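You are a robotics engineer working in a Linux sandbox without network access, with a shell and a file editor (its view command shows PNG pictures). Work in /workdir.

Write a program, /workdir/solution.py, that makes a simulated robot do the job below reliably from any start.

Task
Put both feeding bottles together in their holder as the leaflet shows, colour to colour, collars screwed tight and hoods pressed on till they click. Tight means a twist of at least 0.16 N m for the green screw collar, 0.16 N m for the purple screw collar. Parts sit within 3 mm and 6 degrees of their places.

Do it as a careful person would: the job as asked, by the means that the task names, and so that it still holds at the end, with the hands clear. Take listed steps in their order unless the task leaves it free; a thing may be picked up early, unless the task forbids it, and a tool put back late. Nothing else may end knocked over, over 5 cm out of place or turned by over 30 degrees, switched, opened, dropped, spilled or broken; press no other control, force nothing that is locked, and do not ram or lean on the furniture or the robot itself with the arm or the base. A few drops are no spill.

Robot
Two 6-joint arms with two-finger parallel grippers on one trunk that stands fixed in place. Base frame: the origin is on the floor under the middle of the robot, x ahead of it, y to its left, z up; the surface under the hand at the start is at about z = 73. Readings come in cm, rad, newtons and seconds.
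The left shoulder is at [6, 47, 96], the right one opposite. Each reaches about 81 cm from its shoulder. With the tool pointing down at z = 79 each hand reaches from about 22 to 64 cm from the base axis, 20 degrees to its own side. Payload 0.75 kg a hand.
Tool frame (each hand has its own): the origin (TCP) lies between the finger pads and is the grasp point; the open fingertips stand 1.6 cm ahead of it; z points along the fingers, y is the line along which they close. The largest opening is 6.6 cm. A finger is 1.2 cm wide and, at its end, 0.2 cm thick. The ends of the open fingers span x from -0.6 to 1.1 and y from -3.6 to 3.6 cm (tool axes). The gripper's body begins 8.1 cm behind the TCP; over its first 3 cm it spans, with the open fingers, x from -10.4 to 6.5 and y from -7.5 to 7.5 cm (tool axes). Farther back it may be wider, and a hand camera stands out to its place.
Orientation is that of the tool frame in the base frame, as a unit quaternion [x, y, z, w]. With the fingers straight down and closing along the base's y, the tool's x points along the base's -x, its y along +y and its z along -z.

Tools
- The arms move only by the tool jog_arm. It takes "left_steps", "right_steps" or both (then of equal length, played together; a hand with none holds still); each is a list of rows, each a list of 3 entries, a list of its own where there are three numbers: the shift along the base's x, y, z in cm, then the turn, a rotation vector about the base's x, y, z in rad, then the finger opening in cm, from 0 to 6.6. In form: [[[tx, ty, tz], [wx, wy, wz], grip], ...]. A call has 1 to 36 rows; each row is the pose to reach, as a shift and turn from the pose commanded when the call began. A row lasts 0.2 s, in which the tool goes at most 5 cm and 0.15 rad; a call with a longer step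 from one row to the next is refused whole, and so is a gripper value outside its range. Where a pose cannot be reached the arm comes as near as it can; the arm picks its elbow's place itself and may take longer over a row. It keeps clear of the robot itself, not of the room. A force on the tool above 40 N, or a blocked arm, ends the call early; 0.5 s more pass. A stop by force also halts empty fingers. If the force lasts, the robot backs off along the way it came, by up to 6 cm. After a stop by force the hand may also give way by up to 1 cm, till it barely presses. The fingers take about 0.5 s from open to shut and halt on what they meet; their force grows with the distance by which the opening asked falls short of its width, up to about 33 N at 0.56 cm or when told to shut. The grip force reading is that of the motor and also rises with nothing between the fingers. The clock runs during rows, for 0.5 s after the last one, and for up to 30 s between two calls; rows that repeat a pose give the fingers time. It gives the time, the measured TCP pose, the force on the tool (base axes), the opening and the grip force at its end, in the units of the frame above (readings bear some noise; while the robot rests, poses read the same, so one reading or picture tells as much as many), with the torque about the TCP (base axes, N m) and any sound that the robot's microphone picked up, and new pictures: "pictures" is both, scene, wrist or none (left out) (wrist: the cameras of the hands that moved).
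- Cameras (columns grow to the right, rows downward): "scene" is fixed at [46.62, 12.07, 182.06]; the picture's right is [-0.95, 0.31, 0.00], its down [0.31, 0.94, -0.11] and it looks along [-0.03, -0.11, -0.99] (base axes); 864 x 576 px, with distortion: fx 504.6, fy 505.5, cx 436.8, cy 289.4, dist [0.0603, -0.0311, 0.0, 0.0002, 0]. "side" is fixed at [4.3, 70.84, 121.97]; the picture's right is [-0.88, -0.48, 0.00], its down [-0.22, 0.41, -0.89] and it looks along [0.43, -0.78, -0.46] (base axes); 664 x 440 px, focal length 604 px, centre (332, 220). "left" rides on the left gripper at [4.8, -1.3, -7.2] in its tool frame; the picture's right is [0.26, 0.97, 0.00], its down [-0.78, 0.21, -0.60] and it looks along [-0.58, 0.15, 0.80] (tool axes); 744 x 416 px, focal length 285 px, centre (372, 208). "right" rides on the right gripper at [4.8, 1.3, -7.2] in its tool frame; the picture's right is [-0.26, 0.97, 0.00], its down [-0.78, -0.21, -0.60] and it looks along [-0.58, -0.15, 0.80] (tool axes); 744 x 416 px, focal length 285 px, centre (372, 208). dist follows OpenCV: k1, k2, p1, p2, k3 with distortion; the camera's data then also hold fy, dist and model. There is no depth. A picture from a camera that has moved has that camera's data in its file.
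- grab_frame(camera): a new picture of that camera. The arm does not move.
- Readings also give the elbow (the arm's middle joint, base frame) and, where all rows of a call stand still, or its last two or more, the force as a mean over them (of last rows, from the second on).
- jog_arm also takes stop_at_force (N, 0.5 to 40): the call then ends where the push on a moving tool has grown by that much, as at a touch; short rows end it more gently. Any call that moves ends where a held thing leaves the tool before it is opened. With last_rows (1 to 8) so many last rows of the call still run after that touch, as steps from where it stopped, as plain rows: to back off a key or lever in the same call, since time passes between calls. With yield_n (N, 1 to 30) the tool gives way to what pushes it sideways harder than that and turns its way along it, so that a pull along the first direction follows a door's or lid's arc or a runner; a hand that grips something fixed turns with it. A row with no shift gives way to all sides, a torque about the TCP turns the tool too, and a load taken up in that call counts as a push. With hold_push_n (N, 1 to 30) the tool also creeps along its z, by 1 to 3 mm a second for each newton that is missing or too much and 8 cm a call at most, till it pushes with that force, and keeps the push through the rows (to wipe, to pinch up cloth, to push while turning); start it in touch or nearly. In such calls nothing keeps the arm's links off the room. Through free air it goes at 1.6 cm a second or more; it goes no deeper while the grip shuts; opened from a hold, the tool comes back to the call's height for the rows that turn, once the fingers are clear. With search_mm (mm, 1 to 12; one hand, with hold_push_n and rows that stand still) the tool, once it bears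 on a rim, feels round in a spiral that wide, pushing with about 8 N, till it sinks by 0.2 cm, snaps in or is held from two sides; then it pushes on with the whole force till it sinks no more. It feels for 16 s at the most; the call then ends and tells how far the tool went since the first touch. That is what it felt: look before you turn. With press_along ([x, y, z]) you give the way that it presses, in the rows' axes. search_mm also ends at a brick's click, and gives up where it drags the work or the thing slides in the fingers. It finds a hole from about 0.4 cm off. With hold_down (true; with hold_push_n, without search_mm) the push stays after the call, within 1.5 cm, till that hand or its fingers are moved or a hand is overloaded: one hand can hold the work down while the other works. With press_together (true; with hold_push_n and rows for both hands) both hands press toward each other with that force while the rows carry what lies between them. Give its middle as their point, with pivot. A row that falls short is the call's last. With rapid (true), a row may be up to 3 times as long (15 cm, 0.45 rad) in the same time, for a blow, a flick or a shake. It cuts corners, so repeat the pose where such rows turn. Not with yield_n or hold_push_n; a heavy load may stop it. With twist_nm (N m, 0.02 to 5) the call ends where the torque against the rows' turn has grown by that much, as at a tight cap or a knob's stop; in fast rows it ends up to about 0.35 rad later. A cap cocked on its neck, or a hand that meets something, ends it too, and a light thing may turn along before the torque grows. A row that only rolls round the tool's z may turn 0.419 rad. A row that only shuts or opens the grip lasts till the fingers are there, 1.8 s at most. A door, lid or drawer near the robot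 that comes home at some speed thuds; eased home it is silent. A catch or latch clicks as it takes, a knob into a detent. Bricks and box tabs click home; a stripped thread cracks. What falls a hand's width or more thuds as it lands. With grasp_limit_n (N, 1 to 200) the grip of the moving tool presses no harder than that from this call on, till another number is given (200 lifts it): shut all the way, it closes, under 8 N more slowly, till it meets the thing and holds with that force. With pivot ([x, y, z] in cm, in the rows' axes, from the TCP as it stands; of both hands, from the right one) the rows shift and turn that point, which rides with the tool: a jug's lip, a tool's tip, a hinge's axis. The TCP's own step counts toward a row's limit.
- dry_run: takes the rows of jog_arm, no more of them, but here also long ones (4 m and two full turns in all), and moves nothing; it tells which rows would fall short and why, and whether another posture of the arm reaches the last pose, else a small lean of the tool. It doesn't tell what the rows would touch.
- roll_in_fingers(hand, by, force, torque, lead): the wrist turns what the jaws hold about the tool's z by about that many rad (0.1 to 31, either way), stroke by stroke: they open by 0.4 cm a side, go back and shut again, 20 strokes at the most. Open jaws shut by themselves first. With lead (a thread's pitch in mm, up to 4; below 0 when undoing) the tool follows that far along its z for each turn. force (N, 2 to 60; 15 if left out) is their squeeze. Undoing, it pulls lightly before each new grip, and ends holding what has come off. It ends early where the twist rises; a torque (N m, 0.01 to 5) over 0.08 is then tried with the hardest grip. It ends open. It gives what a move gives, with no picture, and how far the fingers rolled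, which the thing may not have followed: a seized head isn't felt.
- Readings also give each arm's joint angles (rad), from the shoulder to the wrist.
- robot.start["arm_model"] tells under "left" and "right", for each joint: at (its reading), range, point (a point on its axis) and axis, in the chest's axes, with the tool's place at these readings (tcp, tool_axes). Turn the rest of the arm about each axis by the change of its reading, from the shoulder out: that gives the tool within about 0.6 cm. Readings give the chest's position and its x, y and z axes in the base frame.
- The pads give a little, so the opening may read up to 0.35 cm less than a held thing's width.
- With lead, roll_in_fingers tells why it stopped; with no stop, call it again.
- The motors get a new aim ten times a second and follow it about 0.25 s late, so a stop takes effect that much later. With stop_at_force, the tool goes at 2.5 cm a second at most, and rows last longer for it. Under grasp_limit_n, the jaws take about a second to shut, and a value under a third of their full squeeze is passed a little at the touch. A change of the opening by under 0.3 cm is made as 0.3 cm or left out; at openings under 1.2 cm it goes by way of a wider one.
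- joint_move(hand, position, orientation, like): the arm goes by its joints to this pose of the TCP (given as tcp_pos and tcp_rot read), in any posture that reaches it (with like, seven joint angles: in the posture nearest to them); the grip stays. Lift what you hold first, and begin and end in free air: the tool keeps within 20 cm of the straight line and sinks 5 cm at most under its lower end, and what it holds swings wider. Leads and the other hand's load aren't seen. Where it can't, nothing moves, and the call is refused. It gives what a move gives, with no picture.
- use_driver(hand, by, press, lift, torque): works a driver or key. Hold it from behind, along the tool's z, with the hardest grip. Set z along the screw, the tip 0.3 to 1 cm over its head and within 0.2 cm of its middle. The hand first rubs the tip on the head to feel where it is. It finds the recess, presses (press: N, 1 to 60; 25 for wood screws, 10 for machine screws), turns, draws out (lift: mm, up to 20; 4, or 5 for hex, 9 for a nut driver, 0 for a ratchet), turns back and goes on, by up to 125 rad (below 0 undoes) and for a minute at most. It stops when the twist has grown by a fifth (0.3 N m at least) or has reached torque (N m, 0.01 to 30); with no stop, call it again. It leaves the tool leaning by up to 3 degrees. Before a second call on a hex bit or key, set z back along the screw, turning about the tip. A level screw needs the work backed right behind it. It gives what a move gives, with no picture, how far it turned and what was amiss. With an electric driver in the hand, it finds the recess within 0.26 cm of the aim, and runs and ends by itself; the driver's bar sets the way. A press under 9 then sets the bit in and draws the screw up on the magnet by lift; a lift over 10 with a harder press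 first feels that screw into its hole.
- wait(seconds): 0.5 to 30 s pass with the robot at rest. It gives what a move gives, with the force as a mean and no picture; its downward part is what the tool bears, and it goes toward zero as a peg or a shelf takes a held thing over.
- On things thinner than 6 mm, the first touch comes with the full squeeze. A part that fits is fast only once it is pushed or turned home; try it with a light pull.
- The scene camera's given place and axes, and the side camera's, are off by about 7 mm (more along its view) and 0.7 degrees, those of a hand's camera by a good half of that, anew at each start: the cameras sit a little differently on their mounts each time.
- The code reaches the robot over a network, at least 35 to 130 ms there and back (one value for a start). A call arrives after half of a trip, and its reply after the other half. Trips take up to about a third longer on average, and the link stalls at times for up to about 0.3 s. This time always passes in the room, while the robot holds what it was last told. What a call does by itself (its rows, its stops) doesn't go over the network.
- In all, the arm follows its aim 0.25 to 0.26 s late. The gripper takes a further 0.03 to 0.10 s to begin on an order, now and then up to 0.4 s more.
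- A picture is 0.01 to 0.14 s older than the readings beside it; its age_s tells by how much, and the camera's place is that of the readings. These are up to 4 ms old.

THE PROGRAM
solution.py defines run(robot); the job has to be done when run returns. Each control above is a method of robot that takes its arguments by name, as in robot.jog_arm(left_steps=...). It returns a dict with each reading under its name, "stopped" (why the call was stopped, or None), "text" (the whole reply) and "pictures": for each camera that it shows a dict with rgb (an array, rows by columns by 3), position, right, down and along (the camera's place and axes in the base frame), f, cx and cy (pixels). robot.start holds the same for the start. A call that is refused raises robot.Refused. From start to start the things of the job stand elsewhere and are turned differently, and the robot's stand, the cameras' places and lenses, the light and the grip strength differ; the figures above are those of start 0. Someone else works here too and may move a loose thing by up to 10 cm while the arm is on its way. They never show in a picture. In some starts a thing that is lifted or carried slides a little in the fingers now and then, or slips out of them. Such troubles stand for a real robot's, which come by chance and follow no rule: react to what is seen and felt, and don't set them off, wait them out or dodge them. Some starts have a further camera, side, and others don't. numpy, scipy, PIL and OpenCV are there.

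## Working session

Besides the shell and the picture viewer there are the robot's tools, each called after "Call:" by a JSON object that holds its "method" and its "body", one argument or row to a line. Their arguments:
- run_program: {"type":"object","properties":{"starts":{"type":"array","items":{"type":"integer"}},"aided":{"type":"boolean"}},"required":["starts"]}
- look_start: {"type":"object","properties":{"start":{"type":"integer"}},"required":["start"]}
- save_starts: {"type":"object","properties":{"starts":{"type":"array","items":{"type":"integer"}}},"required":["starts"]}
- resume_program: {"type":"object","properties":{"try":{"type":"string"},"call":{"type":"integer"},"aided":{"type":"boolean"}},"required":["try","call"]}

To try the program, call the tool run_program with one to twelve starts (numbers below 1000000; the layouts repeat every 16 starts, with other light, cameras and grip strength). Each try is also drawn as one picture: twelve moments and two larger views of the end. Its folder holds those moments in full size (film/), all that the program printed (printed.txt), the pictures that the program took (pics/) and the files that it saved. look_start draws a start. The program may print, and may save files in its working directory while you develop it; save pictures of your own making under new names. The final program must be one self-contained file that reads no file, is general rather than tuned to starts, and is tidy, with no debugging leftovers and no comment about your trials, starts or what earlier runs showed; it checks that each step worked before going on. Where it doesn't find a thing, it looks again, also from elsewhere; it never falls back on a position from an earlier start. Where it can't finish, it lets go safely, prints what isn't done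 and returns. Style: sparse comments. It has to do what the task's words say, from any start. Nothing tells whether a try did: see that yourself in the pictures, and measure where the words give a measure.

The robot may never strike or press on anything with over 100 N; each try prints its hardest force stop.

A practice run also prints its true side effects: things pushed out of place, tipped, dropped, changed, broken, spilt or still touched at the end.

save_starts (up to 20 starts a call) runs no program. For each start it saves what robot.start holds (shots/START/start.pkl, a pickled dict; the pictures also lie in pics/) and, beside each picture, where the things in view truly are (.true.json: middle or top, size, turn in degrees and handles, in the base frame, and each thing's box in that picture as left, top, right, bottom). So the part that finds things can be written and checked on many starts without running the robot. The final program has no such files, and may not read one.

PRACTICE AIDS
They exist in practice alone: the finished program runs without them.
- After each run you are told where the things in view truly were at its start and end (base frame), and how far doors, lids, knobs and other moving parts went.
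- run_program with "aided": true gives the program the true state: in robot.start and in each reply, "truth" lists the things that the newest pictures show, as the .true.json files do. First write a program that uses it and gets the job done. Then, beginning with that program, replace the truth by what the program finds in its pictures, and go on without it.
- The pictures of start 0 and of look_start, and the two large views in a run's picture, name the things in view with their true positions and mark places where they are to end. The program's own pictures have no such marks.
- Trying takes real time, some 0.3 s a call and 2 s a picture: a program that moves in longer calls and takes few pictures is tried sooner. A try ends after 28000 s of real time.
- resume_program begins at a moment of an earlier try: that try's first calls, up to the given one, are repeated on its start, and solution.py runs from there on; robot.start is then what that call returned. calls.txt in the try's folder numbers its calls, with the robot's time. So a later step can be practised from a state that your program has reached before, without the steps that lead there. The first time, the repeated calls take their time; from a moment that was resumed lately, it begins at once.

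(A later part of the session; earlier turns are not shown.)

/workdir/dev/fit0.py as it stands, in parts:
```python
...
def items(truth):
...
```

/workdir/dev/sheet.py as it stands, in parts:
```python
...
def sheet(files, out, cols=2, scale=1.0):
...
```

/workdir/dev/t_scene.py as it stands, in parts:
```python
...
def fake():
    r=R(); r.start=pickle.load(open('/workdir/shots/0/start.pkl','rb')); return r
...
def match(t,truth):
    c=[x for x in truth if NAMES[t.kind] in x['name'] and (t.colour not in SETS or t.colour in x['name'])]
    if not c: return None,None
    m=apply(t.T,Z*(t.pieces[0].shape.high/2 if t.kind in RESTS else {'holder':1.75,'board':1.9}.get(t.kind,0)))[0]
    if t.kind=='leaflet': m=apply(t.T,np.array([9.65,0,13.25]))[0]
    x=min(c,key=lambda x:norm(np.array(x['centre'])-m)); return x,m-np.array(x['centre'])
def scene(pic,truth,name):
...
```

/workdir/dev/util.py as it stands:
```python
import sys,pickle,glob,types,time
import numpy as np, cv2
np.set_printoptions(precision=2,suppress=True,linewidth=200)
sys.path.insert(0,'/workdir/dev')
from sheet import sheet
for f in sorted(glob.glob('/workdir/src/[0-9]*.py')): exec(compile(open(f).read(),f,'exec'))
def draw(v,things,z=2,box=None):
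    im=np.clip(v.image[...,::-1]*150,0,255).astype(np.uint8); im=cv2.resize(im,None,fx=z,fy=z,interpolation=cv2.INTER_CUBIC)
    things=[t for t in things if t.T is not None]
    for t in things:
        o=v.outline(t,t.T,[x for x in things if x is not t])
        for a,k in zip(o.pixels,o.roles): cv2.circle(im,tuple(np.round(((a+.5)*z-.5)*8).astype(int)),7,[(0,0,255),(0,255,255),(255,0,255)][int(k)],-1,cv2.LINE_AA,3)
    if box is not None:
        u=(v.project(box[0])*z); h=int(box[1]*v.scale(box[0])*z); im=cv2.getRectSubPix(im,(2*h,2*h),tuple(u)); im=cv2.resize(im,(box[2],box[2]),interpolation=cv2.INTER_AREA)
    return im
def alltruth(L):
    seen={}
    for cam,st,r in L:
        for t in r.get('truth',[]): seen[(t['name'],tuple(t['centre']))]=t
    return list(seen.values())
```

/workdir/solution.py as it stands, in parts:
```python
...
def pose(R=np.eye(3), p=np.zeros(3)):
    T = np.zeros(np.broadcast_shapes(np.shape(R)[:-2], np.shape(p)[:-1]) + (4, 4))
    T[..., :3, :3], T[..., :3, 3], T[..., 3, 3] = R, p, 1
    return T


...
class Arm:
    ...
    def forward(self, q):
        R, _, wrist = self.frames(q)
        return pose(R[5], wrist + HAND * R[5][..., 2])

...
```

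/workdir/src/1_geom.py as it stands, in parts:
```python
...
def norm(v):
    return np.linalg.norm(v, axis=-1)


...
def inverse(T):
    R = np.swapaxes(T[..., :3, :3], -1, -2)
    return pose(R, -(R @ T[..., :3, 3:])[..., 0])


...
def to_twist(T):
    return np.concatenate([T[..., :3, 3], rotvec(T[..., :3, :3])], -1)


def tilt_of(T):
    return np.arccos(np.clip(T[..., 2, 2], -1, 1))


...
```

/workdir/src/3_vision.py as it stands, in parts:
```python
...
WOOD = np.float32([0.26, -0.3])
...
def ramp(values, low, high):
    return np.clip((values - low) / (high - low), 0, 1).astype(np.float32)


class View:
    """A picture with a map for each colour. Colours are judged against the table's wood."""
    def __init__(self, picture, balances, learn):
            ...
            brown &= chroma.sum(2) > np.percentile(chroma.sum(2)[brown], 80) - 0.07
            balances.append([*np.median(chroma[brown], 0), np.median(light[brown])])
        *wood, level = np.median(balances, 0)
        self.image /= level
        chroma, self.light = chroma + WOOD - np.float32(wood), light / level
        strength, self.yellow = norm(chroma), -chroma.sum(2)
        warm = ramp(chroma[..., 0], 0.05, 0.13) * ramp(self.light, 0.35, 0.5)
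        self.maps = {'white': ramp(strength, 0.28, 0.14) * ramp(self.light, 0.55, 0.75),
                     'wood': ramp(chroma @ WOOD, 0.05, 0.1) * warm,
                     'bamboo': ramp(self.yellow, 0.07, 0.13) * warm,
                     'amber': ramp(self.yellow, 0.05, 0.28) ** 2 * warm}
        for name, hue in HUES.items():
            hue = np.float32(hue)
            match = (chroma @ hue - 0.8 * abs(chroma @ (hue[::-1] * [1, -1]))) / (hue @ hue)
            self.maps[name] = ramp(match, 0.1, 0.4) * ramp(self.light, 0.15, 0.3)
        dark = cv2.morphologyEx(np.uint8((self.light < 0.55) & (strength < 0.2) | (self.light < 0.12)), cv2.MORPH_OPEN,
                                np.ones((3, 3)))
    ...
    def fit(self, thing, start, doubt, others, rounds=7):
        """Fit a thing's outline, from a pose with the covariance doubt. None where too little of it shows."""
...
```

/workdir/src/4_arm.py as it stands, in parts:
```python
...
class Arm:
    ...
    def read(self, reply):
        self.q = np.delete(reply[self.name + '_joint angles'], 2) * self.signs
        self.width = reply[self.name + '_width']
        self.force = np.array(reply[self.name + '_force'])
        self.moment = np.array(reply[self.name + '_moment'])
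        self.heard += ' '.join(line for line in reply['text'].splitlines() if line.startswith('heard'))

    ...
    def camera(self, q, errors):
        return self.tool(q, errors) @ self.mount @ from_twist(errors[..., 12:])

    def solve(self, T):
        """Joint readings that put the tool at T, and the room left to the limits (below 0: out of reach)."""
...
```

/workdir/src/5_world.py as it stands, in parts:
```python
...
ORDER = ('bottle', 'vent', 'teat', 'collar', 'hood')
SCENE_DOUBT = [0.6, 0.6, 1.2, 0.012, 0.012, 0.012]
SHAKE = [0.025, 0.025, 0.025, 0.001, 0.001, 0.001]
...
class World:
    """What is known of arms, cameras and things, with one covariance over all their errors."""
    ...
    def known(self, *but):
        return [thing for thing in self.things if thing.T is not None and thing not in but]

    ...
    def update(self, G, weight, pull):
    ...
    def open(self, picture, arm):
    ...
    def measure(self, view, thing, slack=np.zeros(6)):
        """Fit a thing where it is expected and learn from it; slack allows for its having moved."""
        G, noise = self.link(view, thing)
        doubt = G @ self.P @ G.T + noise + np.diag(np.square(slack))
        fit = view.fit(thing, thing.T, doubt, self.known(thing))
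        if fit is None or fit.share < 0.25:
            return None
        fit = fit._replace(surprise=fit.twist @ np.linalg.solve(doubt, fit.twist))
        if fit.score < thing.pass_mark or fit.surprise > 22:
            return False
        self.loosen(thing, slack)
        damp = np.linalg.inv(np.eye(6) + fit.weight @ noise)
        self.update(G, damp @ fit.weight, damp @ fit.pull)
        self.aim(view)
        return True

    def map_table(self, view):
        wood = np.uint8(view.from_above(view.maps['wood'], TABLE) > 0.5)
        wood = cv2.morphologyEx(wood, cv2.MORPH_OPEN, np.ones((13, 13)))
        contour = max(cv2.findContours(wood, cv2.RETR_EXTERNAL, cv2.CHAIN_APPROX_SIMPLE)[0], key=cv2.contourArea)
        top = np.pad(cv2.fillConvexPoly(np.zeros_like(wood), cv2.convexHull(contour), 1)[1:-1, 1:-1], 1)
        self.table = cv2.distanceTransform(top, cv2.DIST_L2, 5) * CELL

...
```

View /tmp/a.png

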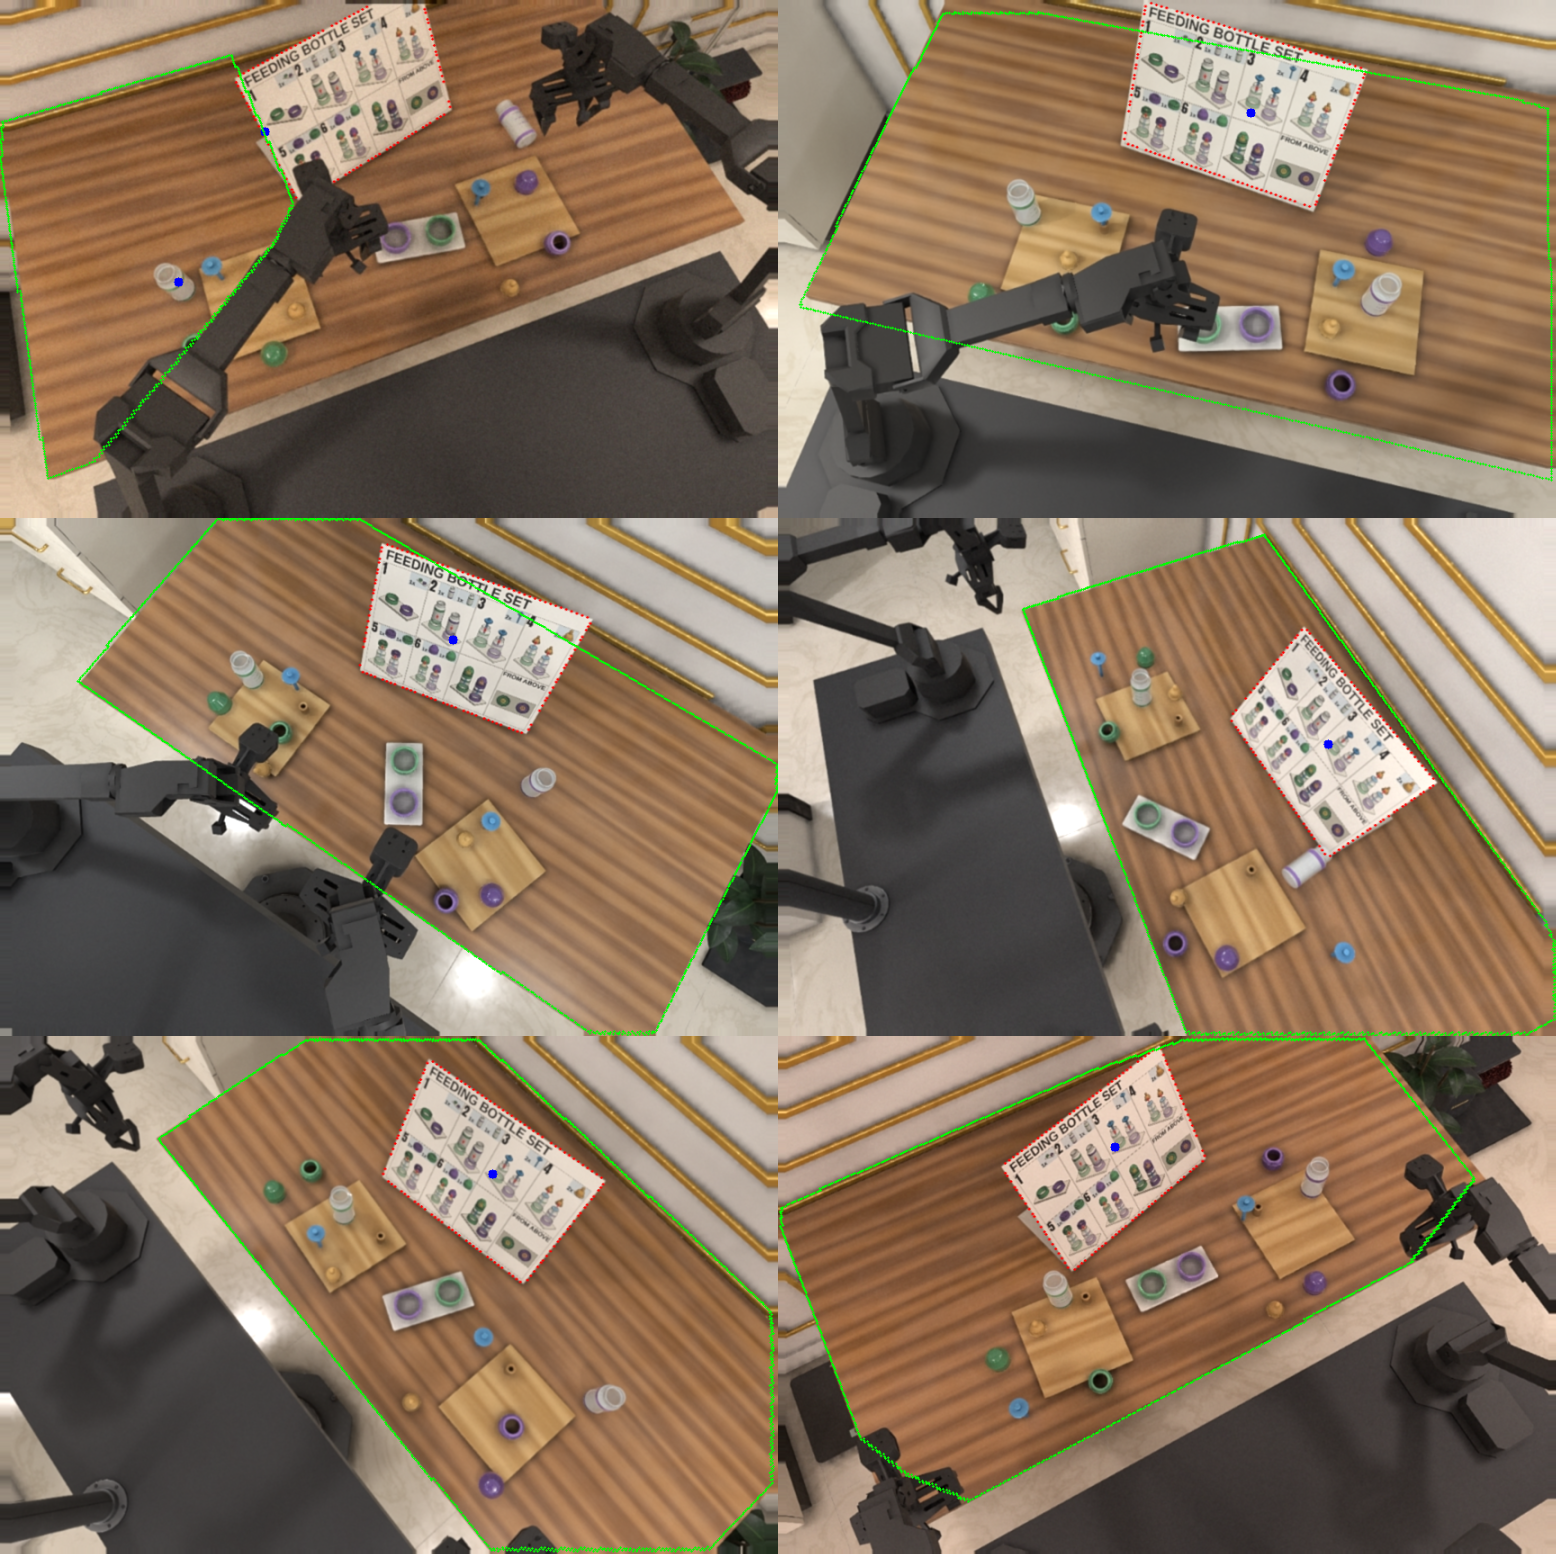

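```bash
cd /workdir && python3 - <<'EOF'
p='src/3_vision.py'; s=open(p).read()
s=s.replace("'wood': ramp(chroma @ WOOD, 0.05, 0.1) * warm","'wood': ramp(chroma @ WOOD, 0.09, 0.13) * warm")
open(p,'w').write(s)
p='src/5_world.py'; s=open(p).read()
s=s.replace('''        contour = max(cv2.findContours(wood, cv2.RETR_EXTERNAL, cv2.CHAIN_APPROX_SIMPLE)[0], key=cv2.contourArea)
''','''        contours = cv2.findContours(wood, cv2.RETR_EXTERNAL, cv2.CHAIN_APPROX_SIMPLE)[0]
        contour = np.concatenate([c for c in contours if cv2.contourArea(c) >= 0.2 * max(map(cv2.contourArea, contours))])
''')
s=s.replace('''    def map_table(self, view):''','''    def observe(self, view, but=()):
        """Learn from all that the picture shows, the plainest things first. Returns what became of each."""
        order = sorted(self.known(*but), key=lambda thing: PLAIN_FIRST.index(thing.kind))
        seen = {thing: self.measure(view, thing) for thing in order}
        if any(seen.values()):
            seen.update({thing: self.measure(view, thing) for thing in order if seen[thing] is False})
        return seen

    def map_table(self, view):''')
s=s.replace("SCENE_DOUBT =","PLAIN_FIRST = ('holder', 'board', 'leaflet', 'bottle', 'vent', 'collar', 'hood', 'teat')\nSCENE_DOUBT =")
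s=s.replace('''        fit = fit._replace(surprise=fit.twist @ np.linalg.solve(doubt, fit.twist))
''','''        fit = thing.last = fit._replace(surprise=fit.twist @ np.linalg.solve(doubt, fit.twist))
''')
open(p,'w').write(s)
EOF
cat > dev/t_survey.py <<'EOF'
exec(open('/workdir/dev/t_scene.py').read().split("if __name__")[0])
def survey(s,verbose=False,pics=None):
    L=pickle.load(open(f'/workdir/runs/017_start{s}/log.pkl','rb')); tr=alltruth(L)
    w,v=scene(L[0][2]['pictures']['scene'],tr,s); t0=time.time()
    for cam,st,r in L[1:]:
        if st[1]<6: continue
        arm=w.arms[cam=='right']; arm.q=st[0]
        v=w.open(r['pictures'][cam],arm); seen=w.observe(v)
        if verbose: print(cam[0],' '.join(f"{t.kind[:3]}{'' if ok else '!'}{t.last.score*100:.0f}/{t.last.surprise:.0f}" for t,ok in seen.items() if ok is not None),w.shake[:3]*10)
        if pics is not None: pics.append(draw(v,w.things,1))
    # compare with the truth after a planar alignment
    P=[(t,*match(t,tr)) for t in w.known() if t.kind in RESTS or t.kind=='holder']
    A=np.array([x['centre'] for t,x,e in P]); E=np.array([e for t,x,e in P]); c=A.mean(0)
    M=np.zeros((len(P),2,3)); M[:,0,0]=M[:,1,1]=1; M[:,0,2]=-(A-c)[:,1]; M[:,1,2]=(A-c)[:,0]
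    ok=norm(E)<2.5; g=np.linalg.lstsq(M[ok].reshape(-1,3),E[ok,:2].ravel(),rcond=None)[0]; E[:,:2]-=M@g
    print(f'  {time.time()-t0:.0f}s err mm:',' '.join(f"{t.kind[:3]}({e[0]*10:.0f},{e[1]*10:.0f},{e[2]*10:.0f}|{np.degrees(tilt_of(t.T))-x['tilt']:.0f})" for (t,x,_),e in zip(P,E)))
    if verbose:
        for a in w.arms: print('  ',a.name,np.degrees(a.errors[:6]),a.errors[12:15],'sd',np.sqrt(np.diag(w.P)[a.slot][12:15]))
    return w,L
if __name__=='__main__':
    v='-v' in sys.argv
    for s in [int(a) for a in sys.argv[1:] if a!='-v']:
        pics=[]; survey(s,v,pics); sheet(pics,f'/tmp/sv{s}.png',2,1)
EOF
python3 dev/t_survey.py -v 16 17
```

```text
16 4s lea 0.77/0.56 hol 0.47 boa 0.63/0.51 boa 0.54 bot 0.46/0.25 bot 0.64 ven 0.77/0.75 ven 0.76 tea 0.73/0.72 tea 0.67/0.13 col 0.68/0.12 col 0.57/0.25 hoo 0.80 hoo 1.04
l boa94/1 lea58/2 bot64/0 ven86/20 col83/2 hoo!24/3 tea63/2 [-0.01  0.    0.  ]
l boa34/0 bot60/4 ven71/10 col64/6 hoo43/12 tea33/1 [-0.01 -0.01 -0.  ]
l hol70/5 boa81/15 boa47/2 bot59/18 bot34/2 ven41/3 col!11/0 hoo32/6 hoo!24/1 tea64/3 tea!22/1 [ 0.05  0.07 -0.05]
l hol75/10 boa93/5 bot68/4 ven32/13 col58/12 hoo35/2 tea49/2 [-0.01  0.07 -0.02]
l hol70/5 boa83/20 boa63/2 lea!18/1 bot40/21 ven68/3 col49/8 hoo46/12 tea!12/0 tea31/0 [-0.1  -0.04  0.07]
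l hol66/12 boa51/2 bot!9/2 col71/1 tea49/1 [-0.04  0.01  0.03]
l boa47/11 lea!25/2 bot35/10 ven76/5 col!62/42 hoo40/3 tea53/1 tea49/5 [-0.09 -0.01  0.19]
r hol71/1 boa67/6 lea!10/0 bot33/19 col78/15 hoo97/7 tea!23/0 [-0.    0.01  0.  ]
r boa89/3 bot45/2 col76/6 hoo84/5 tea33/5 [ 0.03  0.05 -0.03]
r hol78/13 boa51/1 boa78/9 bot!5/0 bot!48/76 ven71/0 col!9/0 hoo!0/0 hoo37/21 tea!8/0 tea50/3 [ 0.02 -0.06 -0.06]
r hol75/17 boa63/0 boa57/7 ven61/5 col!20/2 hoo!30/5 tea36/10 [0.05 0.06 0.07]
r hol!3/0 boa56/10 lea!7/1 bot73/2 ven!42/48 col73/18 hoo59/8 tea!26/0 [ 0.02 -0.09  0.03]
r hol76/11 boa!6/0 boa64/21 lea42/8 bot!8/5 ven!0/0 col!8/0 hoo!0/0 tea!11/0 tea45/3 [-0.06  0.02 -0.04]
r hol!22/18 boa70/7 bot!11/1 ven69/18 col!12/0 hoo39/1 tea!23/5 [ 0.   -0.05 -0.07]
  3s err mm: hol(-2,-4,-1|0) bot(2,1,-5|1) bot(0,-2,3|1) ven(1,-2,-1|1) ven(-1,5,-6|1) tea(1,-0,-6|2) tea(-1,-3,-0|2) col(-1,3,-3|1) col(0,-0,3|1) hoo(-1,3,-5|6) hoo(1,0,1|-1)
   left [-1.33 -0.73 -1.57  0.88  1.83 -3.94] [ 0.04 -1.01  0.07] sd [0.08 0.11 0.15]
   right [-0.14 -0.52 -0.03  0.63  1.52  2.54] [-0.07  0.1  -0.14] sd [0.09 0.12 0.16]
17 3s lea 0.68 hol 0.67 boa 0.76/0.75 boa 0.72 bot 0.51/0.23 bot 0.86 ven 0.84/0.79 ven 0.77/0.29 tea 0.67/0.42 tea 0.44/0.15 col 0.68/0.20 col 0.78/0.14 hoo 1.11 hoo 1.18
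l boa81/1 lea!25/2 bot!1/0 ven!0/0 hoo!1/0 tea!17/6 [ 0.    0.01 -0.  ]
l boa48/7 bot!2/0 ven!9/0 col!0/0 hoo74/13 tea!16/5 [ 0.    0.03 -0.  ]
l hol!4/1 boa!10/1 boa!3/0 bot!3/4 bot!6/0 ven!9/0 col!6/3 col!1/1 hoo!0/0 tea!21/10 tea!0/0 [0. 0. 0.]
l hol!76/36 boa!0/0 boa!28/15 bot!4/1 ven!0/0 col!7/0 tea39/10 tea!0/0 [-0.02 -0.02 -0.01]
l boa39/18 lea!0/0 bot!1/0 bot!0/0 ven!0/0 hoo!0/0 [ 0.02 -0.02  0.  ]
l hol!19/23 boa!18/1 lea!15/2 bot!3/0 ven!0/0 hoo!0/0 [0. 0. 0.]
l boa!0/0 lea!0/2 bot!0/0 bot!2/3 ven!0/0 col!5/10 tea!4/0 [0. 0. 0.]
r hol57/4 boa!23/8 lea!0/0 bot64/15 ven!0/0 hoo!0/0 tea!0/0 [-0.01 -0.01 -0.01]
r boa56/3 bot!1/0 ven!1/1 col!6/3 hoo!0/0 [-0.   -0.01  0.02]
r hol!5/5 boa!1/0 boa!3/0 bot!5/6 bot!2/2 col!3/0 col!8/1 hoo!3/0 tea!8/1 tea!6/3 [0. 0. 0.]
r hol!0/0 boa!28/10 boa!2/0 col!0/0 col!3/1 hoo!0/0 tea!0/0 [0. 0. 0.]
r hol!56/48 boa!0/0 boa34/16 lea!0/0 bot!4/0 ven!2/1 hoo!2/3 tea!17/0 [ 0.02  0.03 -0.01]
r hol!3/1 boa32/5 boa!18/0 lea37/7 bot!1/1 ven!1/0 tea!5/1 [-0.    0.02 -0.01]
r hol!4/1 boa31/8 lea!6/2 bot!1/0 ven!0/0 col!5/1 hoo!0/0 tea!0/0 [0.02 0.02 0.04]
  3s err mm: hol(3,1,-1|0) bot(4,10,-4|3) bot(-1,-1,4|1) ven(0,-0,-2|2) ven(2,7,-1|1) tea(-2,-2,7|6) tea(10,3,-6|-20) col(1,9,-6|-7) col(0,1,-1|4) hoo(3,7,-1|0) hoo(-0,0,0|5)
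   left [ 1.76  0.04  0.03 -2.79 -1.88  4.56] [-0.24  0.18  0.38] sd [0.17 0.19 0.33]
   right [ 0.51 -0.33 -0.58 -1.87  1.37  4.7 ] [-0.03 -0.01  0.58] sd [0.16 0.18 0.31]
```

```bash
cd /workdir && cat > /tmp/m5.py <<'EOF'
exec(open('/workdir/dev/t_scene.py').read().split("if __name__")[0])
for s in range(16,24):
    L=pickle.load(open(f'/workdir/runs/017_start{s}/log.pkl','rb')); w=World(fake())
    for k in (1,3,10,13):
        cam,st,r=L[k]; arm=w.arms[cam=='right']; v=View(r['pictures'][cam],[],True)
        print(s,cam[0],to_twist(inverse(arm.camera(st[0],arm.errors))@v.T)*[1,1,1,57,57,57],v.focal,v.centre,r['pictures'][cam].get('dist'))
EOF
python3 /tmp/m5.py
```

```text
16 l [ 0.05 -0.03 -0.09  0.09 -0.04 -0.09] [285.4 285.4] [371.5 207.5] None
16 l [-0.   -0.05 -0.05 -0.03 -0.08  0.02] [285.4 285.4] [371.5 207.5] None
16 r [-0.1  -0.06 -0.01  0.14 -0.03 -0.11] [285.4 285.4] [371.5 207.5] None
16 r [ 0.01 -0.05  0.01 -0.16  0.21  0.05] [285.4 285.4] [371.5 207.5] None
17 l [-0.04 -0.07 -0.09  0.03 -0.07  0.09] [285.4 285.4] [371.5 207.5] None
17 l [-0.03  0.01 -0.04  0.02  0.04  0.02] [285.4 285.4] [371.5 207.5] None
17 r [-0.15 -0.01  0.05 -0.12 -0.06 -0.05] [285.4 285.4] [371.5 207.5] None
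17 r [-0.01 -0.1  -0.07  0.09  0.07 -0.11] [285.4 285.4] [371.5 207.5] None
18 l [ 0.05  0.01 -0.09 -0.09  0.06 -0.01] [285.4 285.4] [371.5 207.5] None
18 l [ 0.07 -0.08 -0.12  0.08  0.12  0.  ] [285.4 285.4] [371.5 207.5] None
18 r [ 0.   -0.1  -0.03 -0.05  0.06 -0.05] [285.4 285.4] [371.5 207.5] None
18 r [-0.06 -0.01 -0.05  0.13 -0.14 -0.16] [285.4 285.4] [371.5 207.5] None
19 l [ 0.1  -0.   -0.05 -0.05 -0.04  0.07] [285.4 285.4] [371.5 207.5] None
19 l [ 0.06 -0.1  -0.07 -0.04 -0.   -0.02] [285.4 285.4] [371.5 207.5] None
19 r [ 0.05 -0.07 -0.05 -0.07 -0.01 -0.  ] [285.4 285.4] [371.5 207.5] None
19 r [-0.07  0.02  0.08 -0.01  0.14 -0.07] [285.4 285.4] [371.5 207.5] None
20 l [ 0.03  0.07 -0.07 -0.22  0.03  0.03] [285.4 285.4] [371.5 207.5] None
20 l [ 0.08 -0.03 -0.09  0.03  0.14  0.04] [285.4 285.4] [371.5 207.5] None
20 r [ 0.06 -0.08 -0.02 -0.14  0.14 -0.08] [285.4 285.4] [371.5 207.5] None
20 r [-0.05 -0.04  0.02  0.09 -0.03 -0.11] [285.4 285.4] [371.5 207.5] None
21 l [ 0.01 -0.02 -0.14  0.02 -0.07 -0.07] [285.4 285.4] [371.5 207.5] None
21 l [ 0.   -0.02 -0.02 -0.12 -0.05  0.  ] [285.4 285.4] [371.5 207.5] None
21 r [-0.07 -0.02 -0.    0.   -0.08 -0.14] [285.4 285.4] [371.5 207.5] None
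21 r [ 0.06 -0.11 -0.04 -0.    0.08  0.03] [285.4 285.4] [371.5 207.5] None
22 l [ 0.01 -0.07 -0.1  -0.05 -0.04 -0.03] [285.4 285.4] [371.5 207.5] None
22 l [-0.02 -0.    0.   -0.05 -0.1   0.08] [285.4 285.4] [371.5 207.5] None
22 r [-0.06 -0.03  0.03 -0.08  0.06 -0.04] [285.4 285.4] [371.5 207.5] None
22 r [ 0.02 -0.12 -0.02  0.01  0.09 -0.02] [285.4 285.4] [371.5 207.5] None
23 l [-0.03 -0.05 -0.09 -0.07 -0.15  0.08] [285.4 285.4] [371.5 207.5] None
23 l [-0.03  0.06 -0.   -0.17 -0.    0.22] [285.4 285.4] [371.5 207.5] None
23 r [-0.13 -0.04 -0.01 -0.17 -0.15  0.  ] [285.4 285.4] [371.5 207.5] None
23 r [ 0.08 -0.09 -0.08  0.14 -0.03  0.03] [285.4 285.4] [371.5 207.5] None
```

View /tmp/sv17.png

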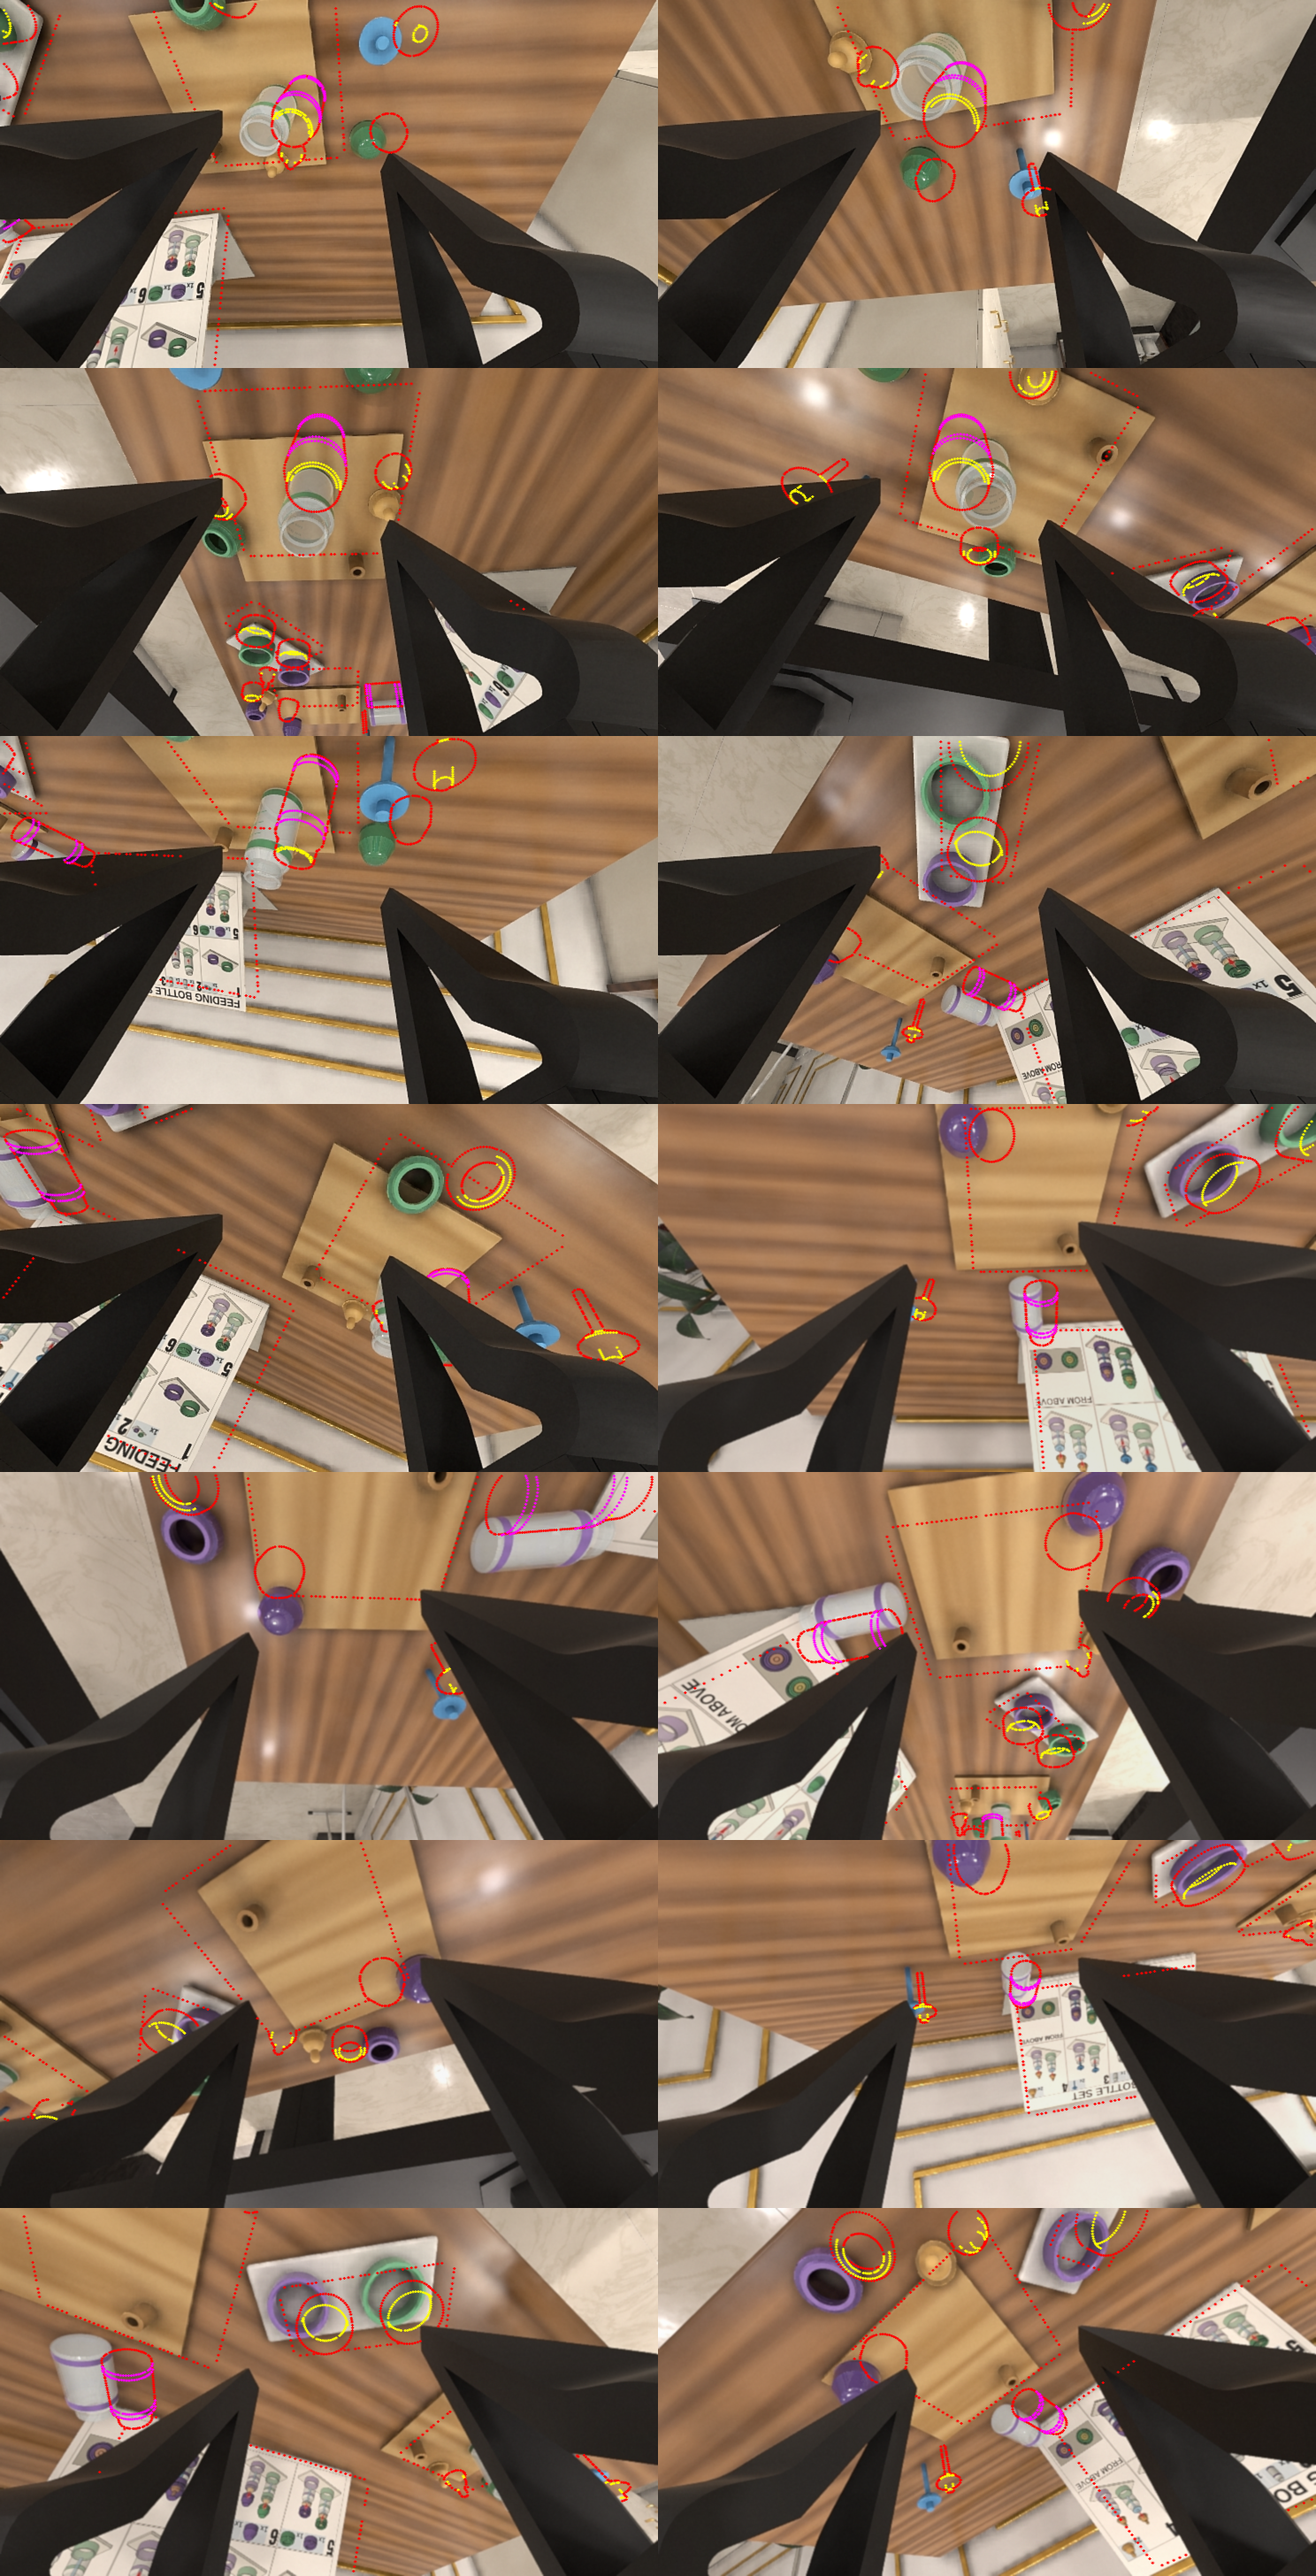

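```bash
cd /workdir && cat > /tmp/m6.py <<'EOF'
exec(open('/workdir/dev/t_scene.py').read().split("if __name__")[0])
w=World(fake())
L=pickle.load(open('/workdir/runs/003_start15/log.pkl','rb'))
n=0
for e in L:
    r=e[-1] if isinstance(e,tuple) else e
    if not isinstance(r,dict) or 'right_tcp_pos' not in r: continue
    for arm in w.arms:
        pic=r.get('pictures',{}).get(arm.name)
        if pic is None: continue
        arm.read(r); T=pose(Rotation.from_quat(r[arm.name+'_tcp_rot']).as_matrix(),r[arm.name+'_tcp_pos']); v=View(pic,[],True)
        qc=arm.solve(v.T@inverse(arm.mount))[0]
        print(arm.name[0],'tcp-q',to_twist(inverse(arm.forward(arm.q))@T)*[10,10,10,1e3,1e3,1e3],'cam-tcp',to_twist(inverse(T@arm.mount)@v.T)*[10,10,10,1e3,1e3,1e3],'dq',(qc-arm.q)*1e3, qc/0.001534)
        n+=1
    if n>14: break
EOF
python3 /tmp/m6.py; sed -n '/^def go/,/^def run/p' solution.py | head -50
```

```text
l tcp-q [-0.26  0.22  0.3  -2.24 -0.04 -0.01] cam-tcp [ 0.65 -0.22 -0.76  3.32 -1.17 -0.47] dq [ 0.23 -1.94  2.8  -2.39  0.74  0.24] [-689.55  197.56  758.67   -1.56 1106.09 -686.94]
r tcp-q [ 0.36 -0.12  0.4   0.14 -1.11  2.04] cam-tcp [-1.21 -0.06 -0.26  3.65 -0.18 -3.59] dq [-2.81  0.85  0.34 -3.18 -0.01 -3.51] [-502.48   20.11 1024.34   -4.03 1021.5  -501.64]
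r tcp-q [ 0.02 -0.29  0.13 -0.11  0.34  2.06] cam-tcp [-0.49 -0.57 -0.4   2.35  0.72 -1.14] dq [-1.06 -1.11  3.31  1.25  0.31 -0.95] [606.87 511.01 794.2  -20.7  655.35  82.17]
r tcp-q [0.43 0.21 0.22 0.87 0.16 0.97] cam-tcp [-0.97 -0.56 -0.26  3.41  0.46 -1.09] dq [-0.12 -0.6   4.15  1.43  0.1  -1.91] [557.29 411.6  978.59 155.43 474.64 103.71]
r tcp-q [-0.44  0.07  0.08 -1.08 -0.21  0.32] cam-tcp [-0.75 -0.02 -0.17 -0.21 -0.7  -3.27] dq [ 0.2  -0.82  2.11  1.   -0.45 -1.66] [ 877.58  321.5  1103.72 -588.66  538.82 1843.11]
r tcp-q [-0.1  -0.1  -0.61 -0.42 -1.7  -0.46] cam-tcp [-0.71 -0.59  0.09  2.5  -0.95 -2.17] dq [-0.12 -2.73  4.68  0.26 -0.42 -1.73] [664.2  410.21 750.77 -31.78 859.57 526.91]
r tcp-q [ 0.21 -0.12  0.13  0.19 -0.22 -0.46] cam-tcp [-0.87 -0.63 -0.61  2.95 -0.27 -1.65] dq [-1.24 -0.5   3.63  0.89 -0.25 -3.35] [ 626.96  304.76 1208.37 -127.85  199.97  185.56]
r tcp-q [-0.02 -0.04  0.15 -0.1  -2.26  1.16] cam-tcp [-0.88 -0.04 -0.08  2.81 -1.23 -3.6 ] dq [ 0.02 -1.92  4.51  0.23 -0.06 -0.84] [661.03 470.07 706.33 -52.   829.16 756.95]
r tcp-q [-0.08 -0.42  0.06  0.54 -1.07  1.89] cam-tcp [-0.59 -0.97 -0.46  2.9   1.83 -1.37] dq [-1.7  -1.42  4.58  1.14 -1.74 -2.39] [637.09 417.59 935.84 -87.91 549.71 -27.63]
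r tcp-q [ 0.23 -0.04  0.5  -0.64 -0.17  1.5 ] cam-tcp [-0.71 -0.48 -0.72  2.23  0.52 -1.58] dq [-2.42  3.04 -0.13 -1.13  0.37 -2.57] [  -16.57    72.39  1506.44   814.78   412.24 -1302.2 ]
r tcp-q [-0.41 -0.54 -0.05  2.18 -0.56  0.75] cam-tcp [-0.59 -0.85 -0.92  2.03  1.89 -0.61] dq [-2.66  1.25 -0.8  -1.18  0.35 -2.25] [   19.78   137.06  1388.66   652.42   424.61 -1349.58]
r tcp-q [ 0.18 -0.04 -0.16 -0.57  0.32  1.1 ] cam-tcp [-0.49 -0.86 -0.43  0.94  1.02 -1.67] dq [-2.41 -1.73  2.76  0.58  0.2  -3.47] [ 282.      4.74 1291.89  -58.94  581.62 -350.37]
r tcp-q [ 0.32  0.41  0.36 -0.17 -0.01  1.36] cam-tcp [-0.97 -0.19  0.02  1.47  0.26 -3.43] dq [ 0.04 -0.31  2.85  0.24 -0.28 -1.2 ] [ 426.36  310.1   963.4  -134.14  665.4   515.51]
r tcp-q [-0.13  0.01  0.03  0.24 -2.53  0.55] cam-tcp [-0.61 -0.37 -0.38  4.1   0.03 -0.31] dq [-1.59 -0.09  1.29  0.63  0.66 -1.82] [ 287.1   184.43 1163.81  116.45  495.22 -355.16]
r tcp-q [-0.55  0.07  0.08 -1.77 -1.4   1.04] cam-tcp [-0.06 -1.04 -0.74  0.77  1.13 -0.52] dq [-1.82  1.13 -0.95  0.48  2.84 -2.07] [  217.2    247.8    974.61   127.43   701.33 -1208.65]
def go(robot):
    arms=[Arm(robot,h) for h in('left','right')]
    for A in arms:
        A.sync(); A.follow([A.q,A.home]); print(A.tool()[:3,3].round(1))
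    r=robot.grab_frame(camera='scene'); LOG.append(('scene',None,r)); tr=r['truth']
    hold=np.array([t for t in tr if 'holder' in t['name']][0]['centre'])
    for A in arms:
        c=np.mean([t['centre'] for t in tr if t['centre'][1]*A.side>8 and not any(n in t['name'] for n in('leaflet','holder','board'))],0); c[2]=75
        m=(c+hold)/2
        for p,roll,lean0,d in ((c,0,0,34),(c,1.5*A.side,0,28),(c,-1.5*A.side,0,28),(c,-2.7*A.side,0,28),(c,0,.6,30),(hold,0,0,29),(m,.9*A.side,.3,30)):
            for lean in np.arange(lean0,1,.05):
                R=A.downward(p,roll,lean); T=pose(R,p-R@(A.mount[:3,3]+d*unit(np.array([-.3,0,.95]))))
                T[2,3]=max(T[2,3],93); q,room=A.solve(T)
                if room>0: break
            else: print('skip'); continue
            A.follow(np.linspace(A.q,q,10)); r=robot.grab_frame(camera=A.name); LOG.append((A.name,(A.q,A.width),r))
            print(A.name,round(lean,2),A.tool()[:3,3].round(1),((A.q-q)*1e3).round())
        A.follow(np.linspace(A.q,A.home,10))
        for w in (3,1): A.jaws(w); LOG.append((A.name,(A.q,A.width),robot.grab_frame(camera=A.name)))
        A.jaws(6.6)
def run(robot):
```

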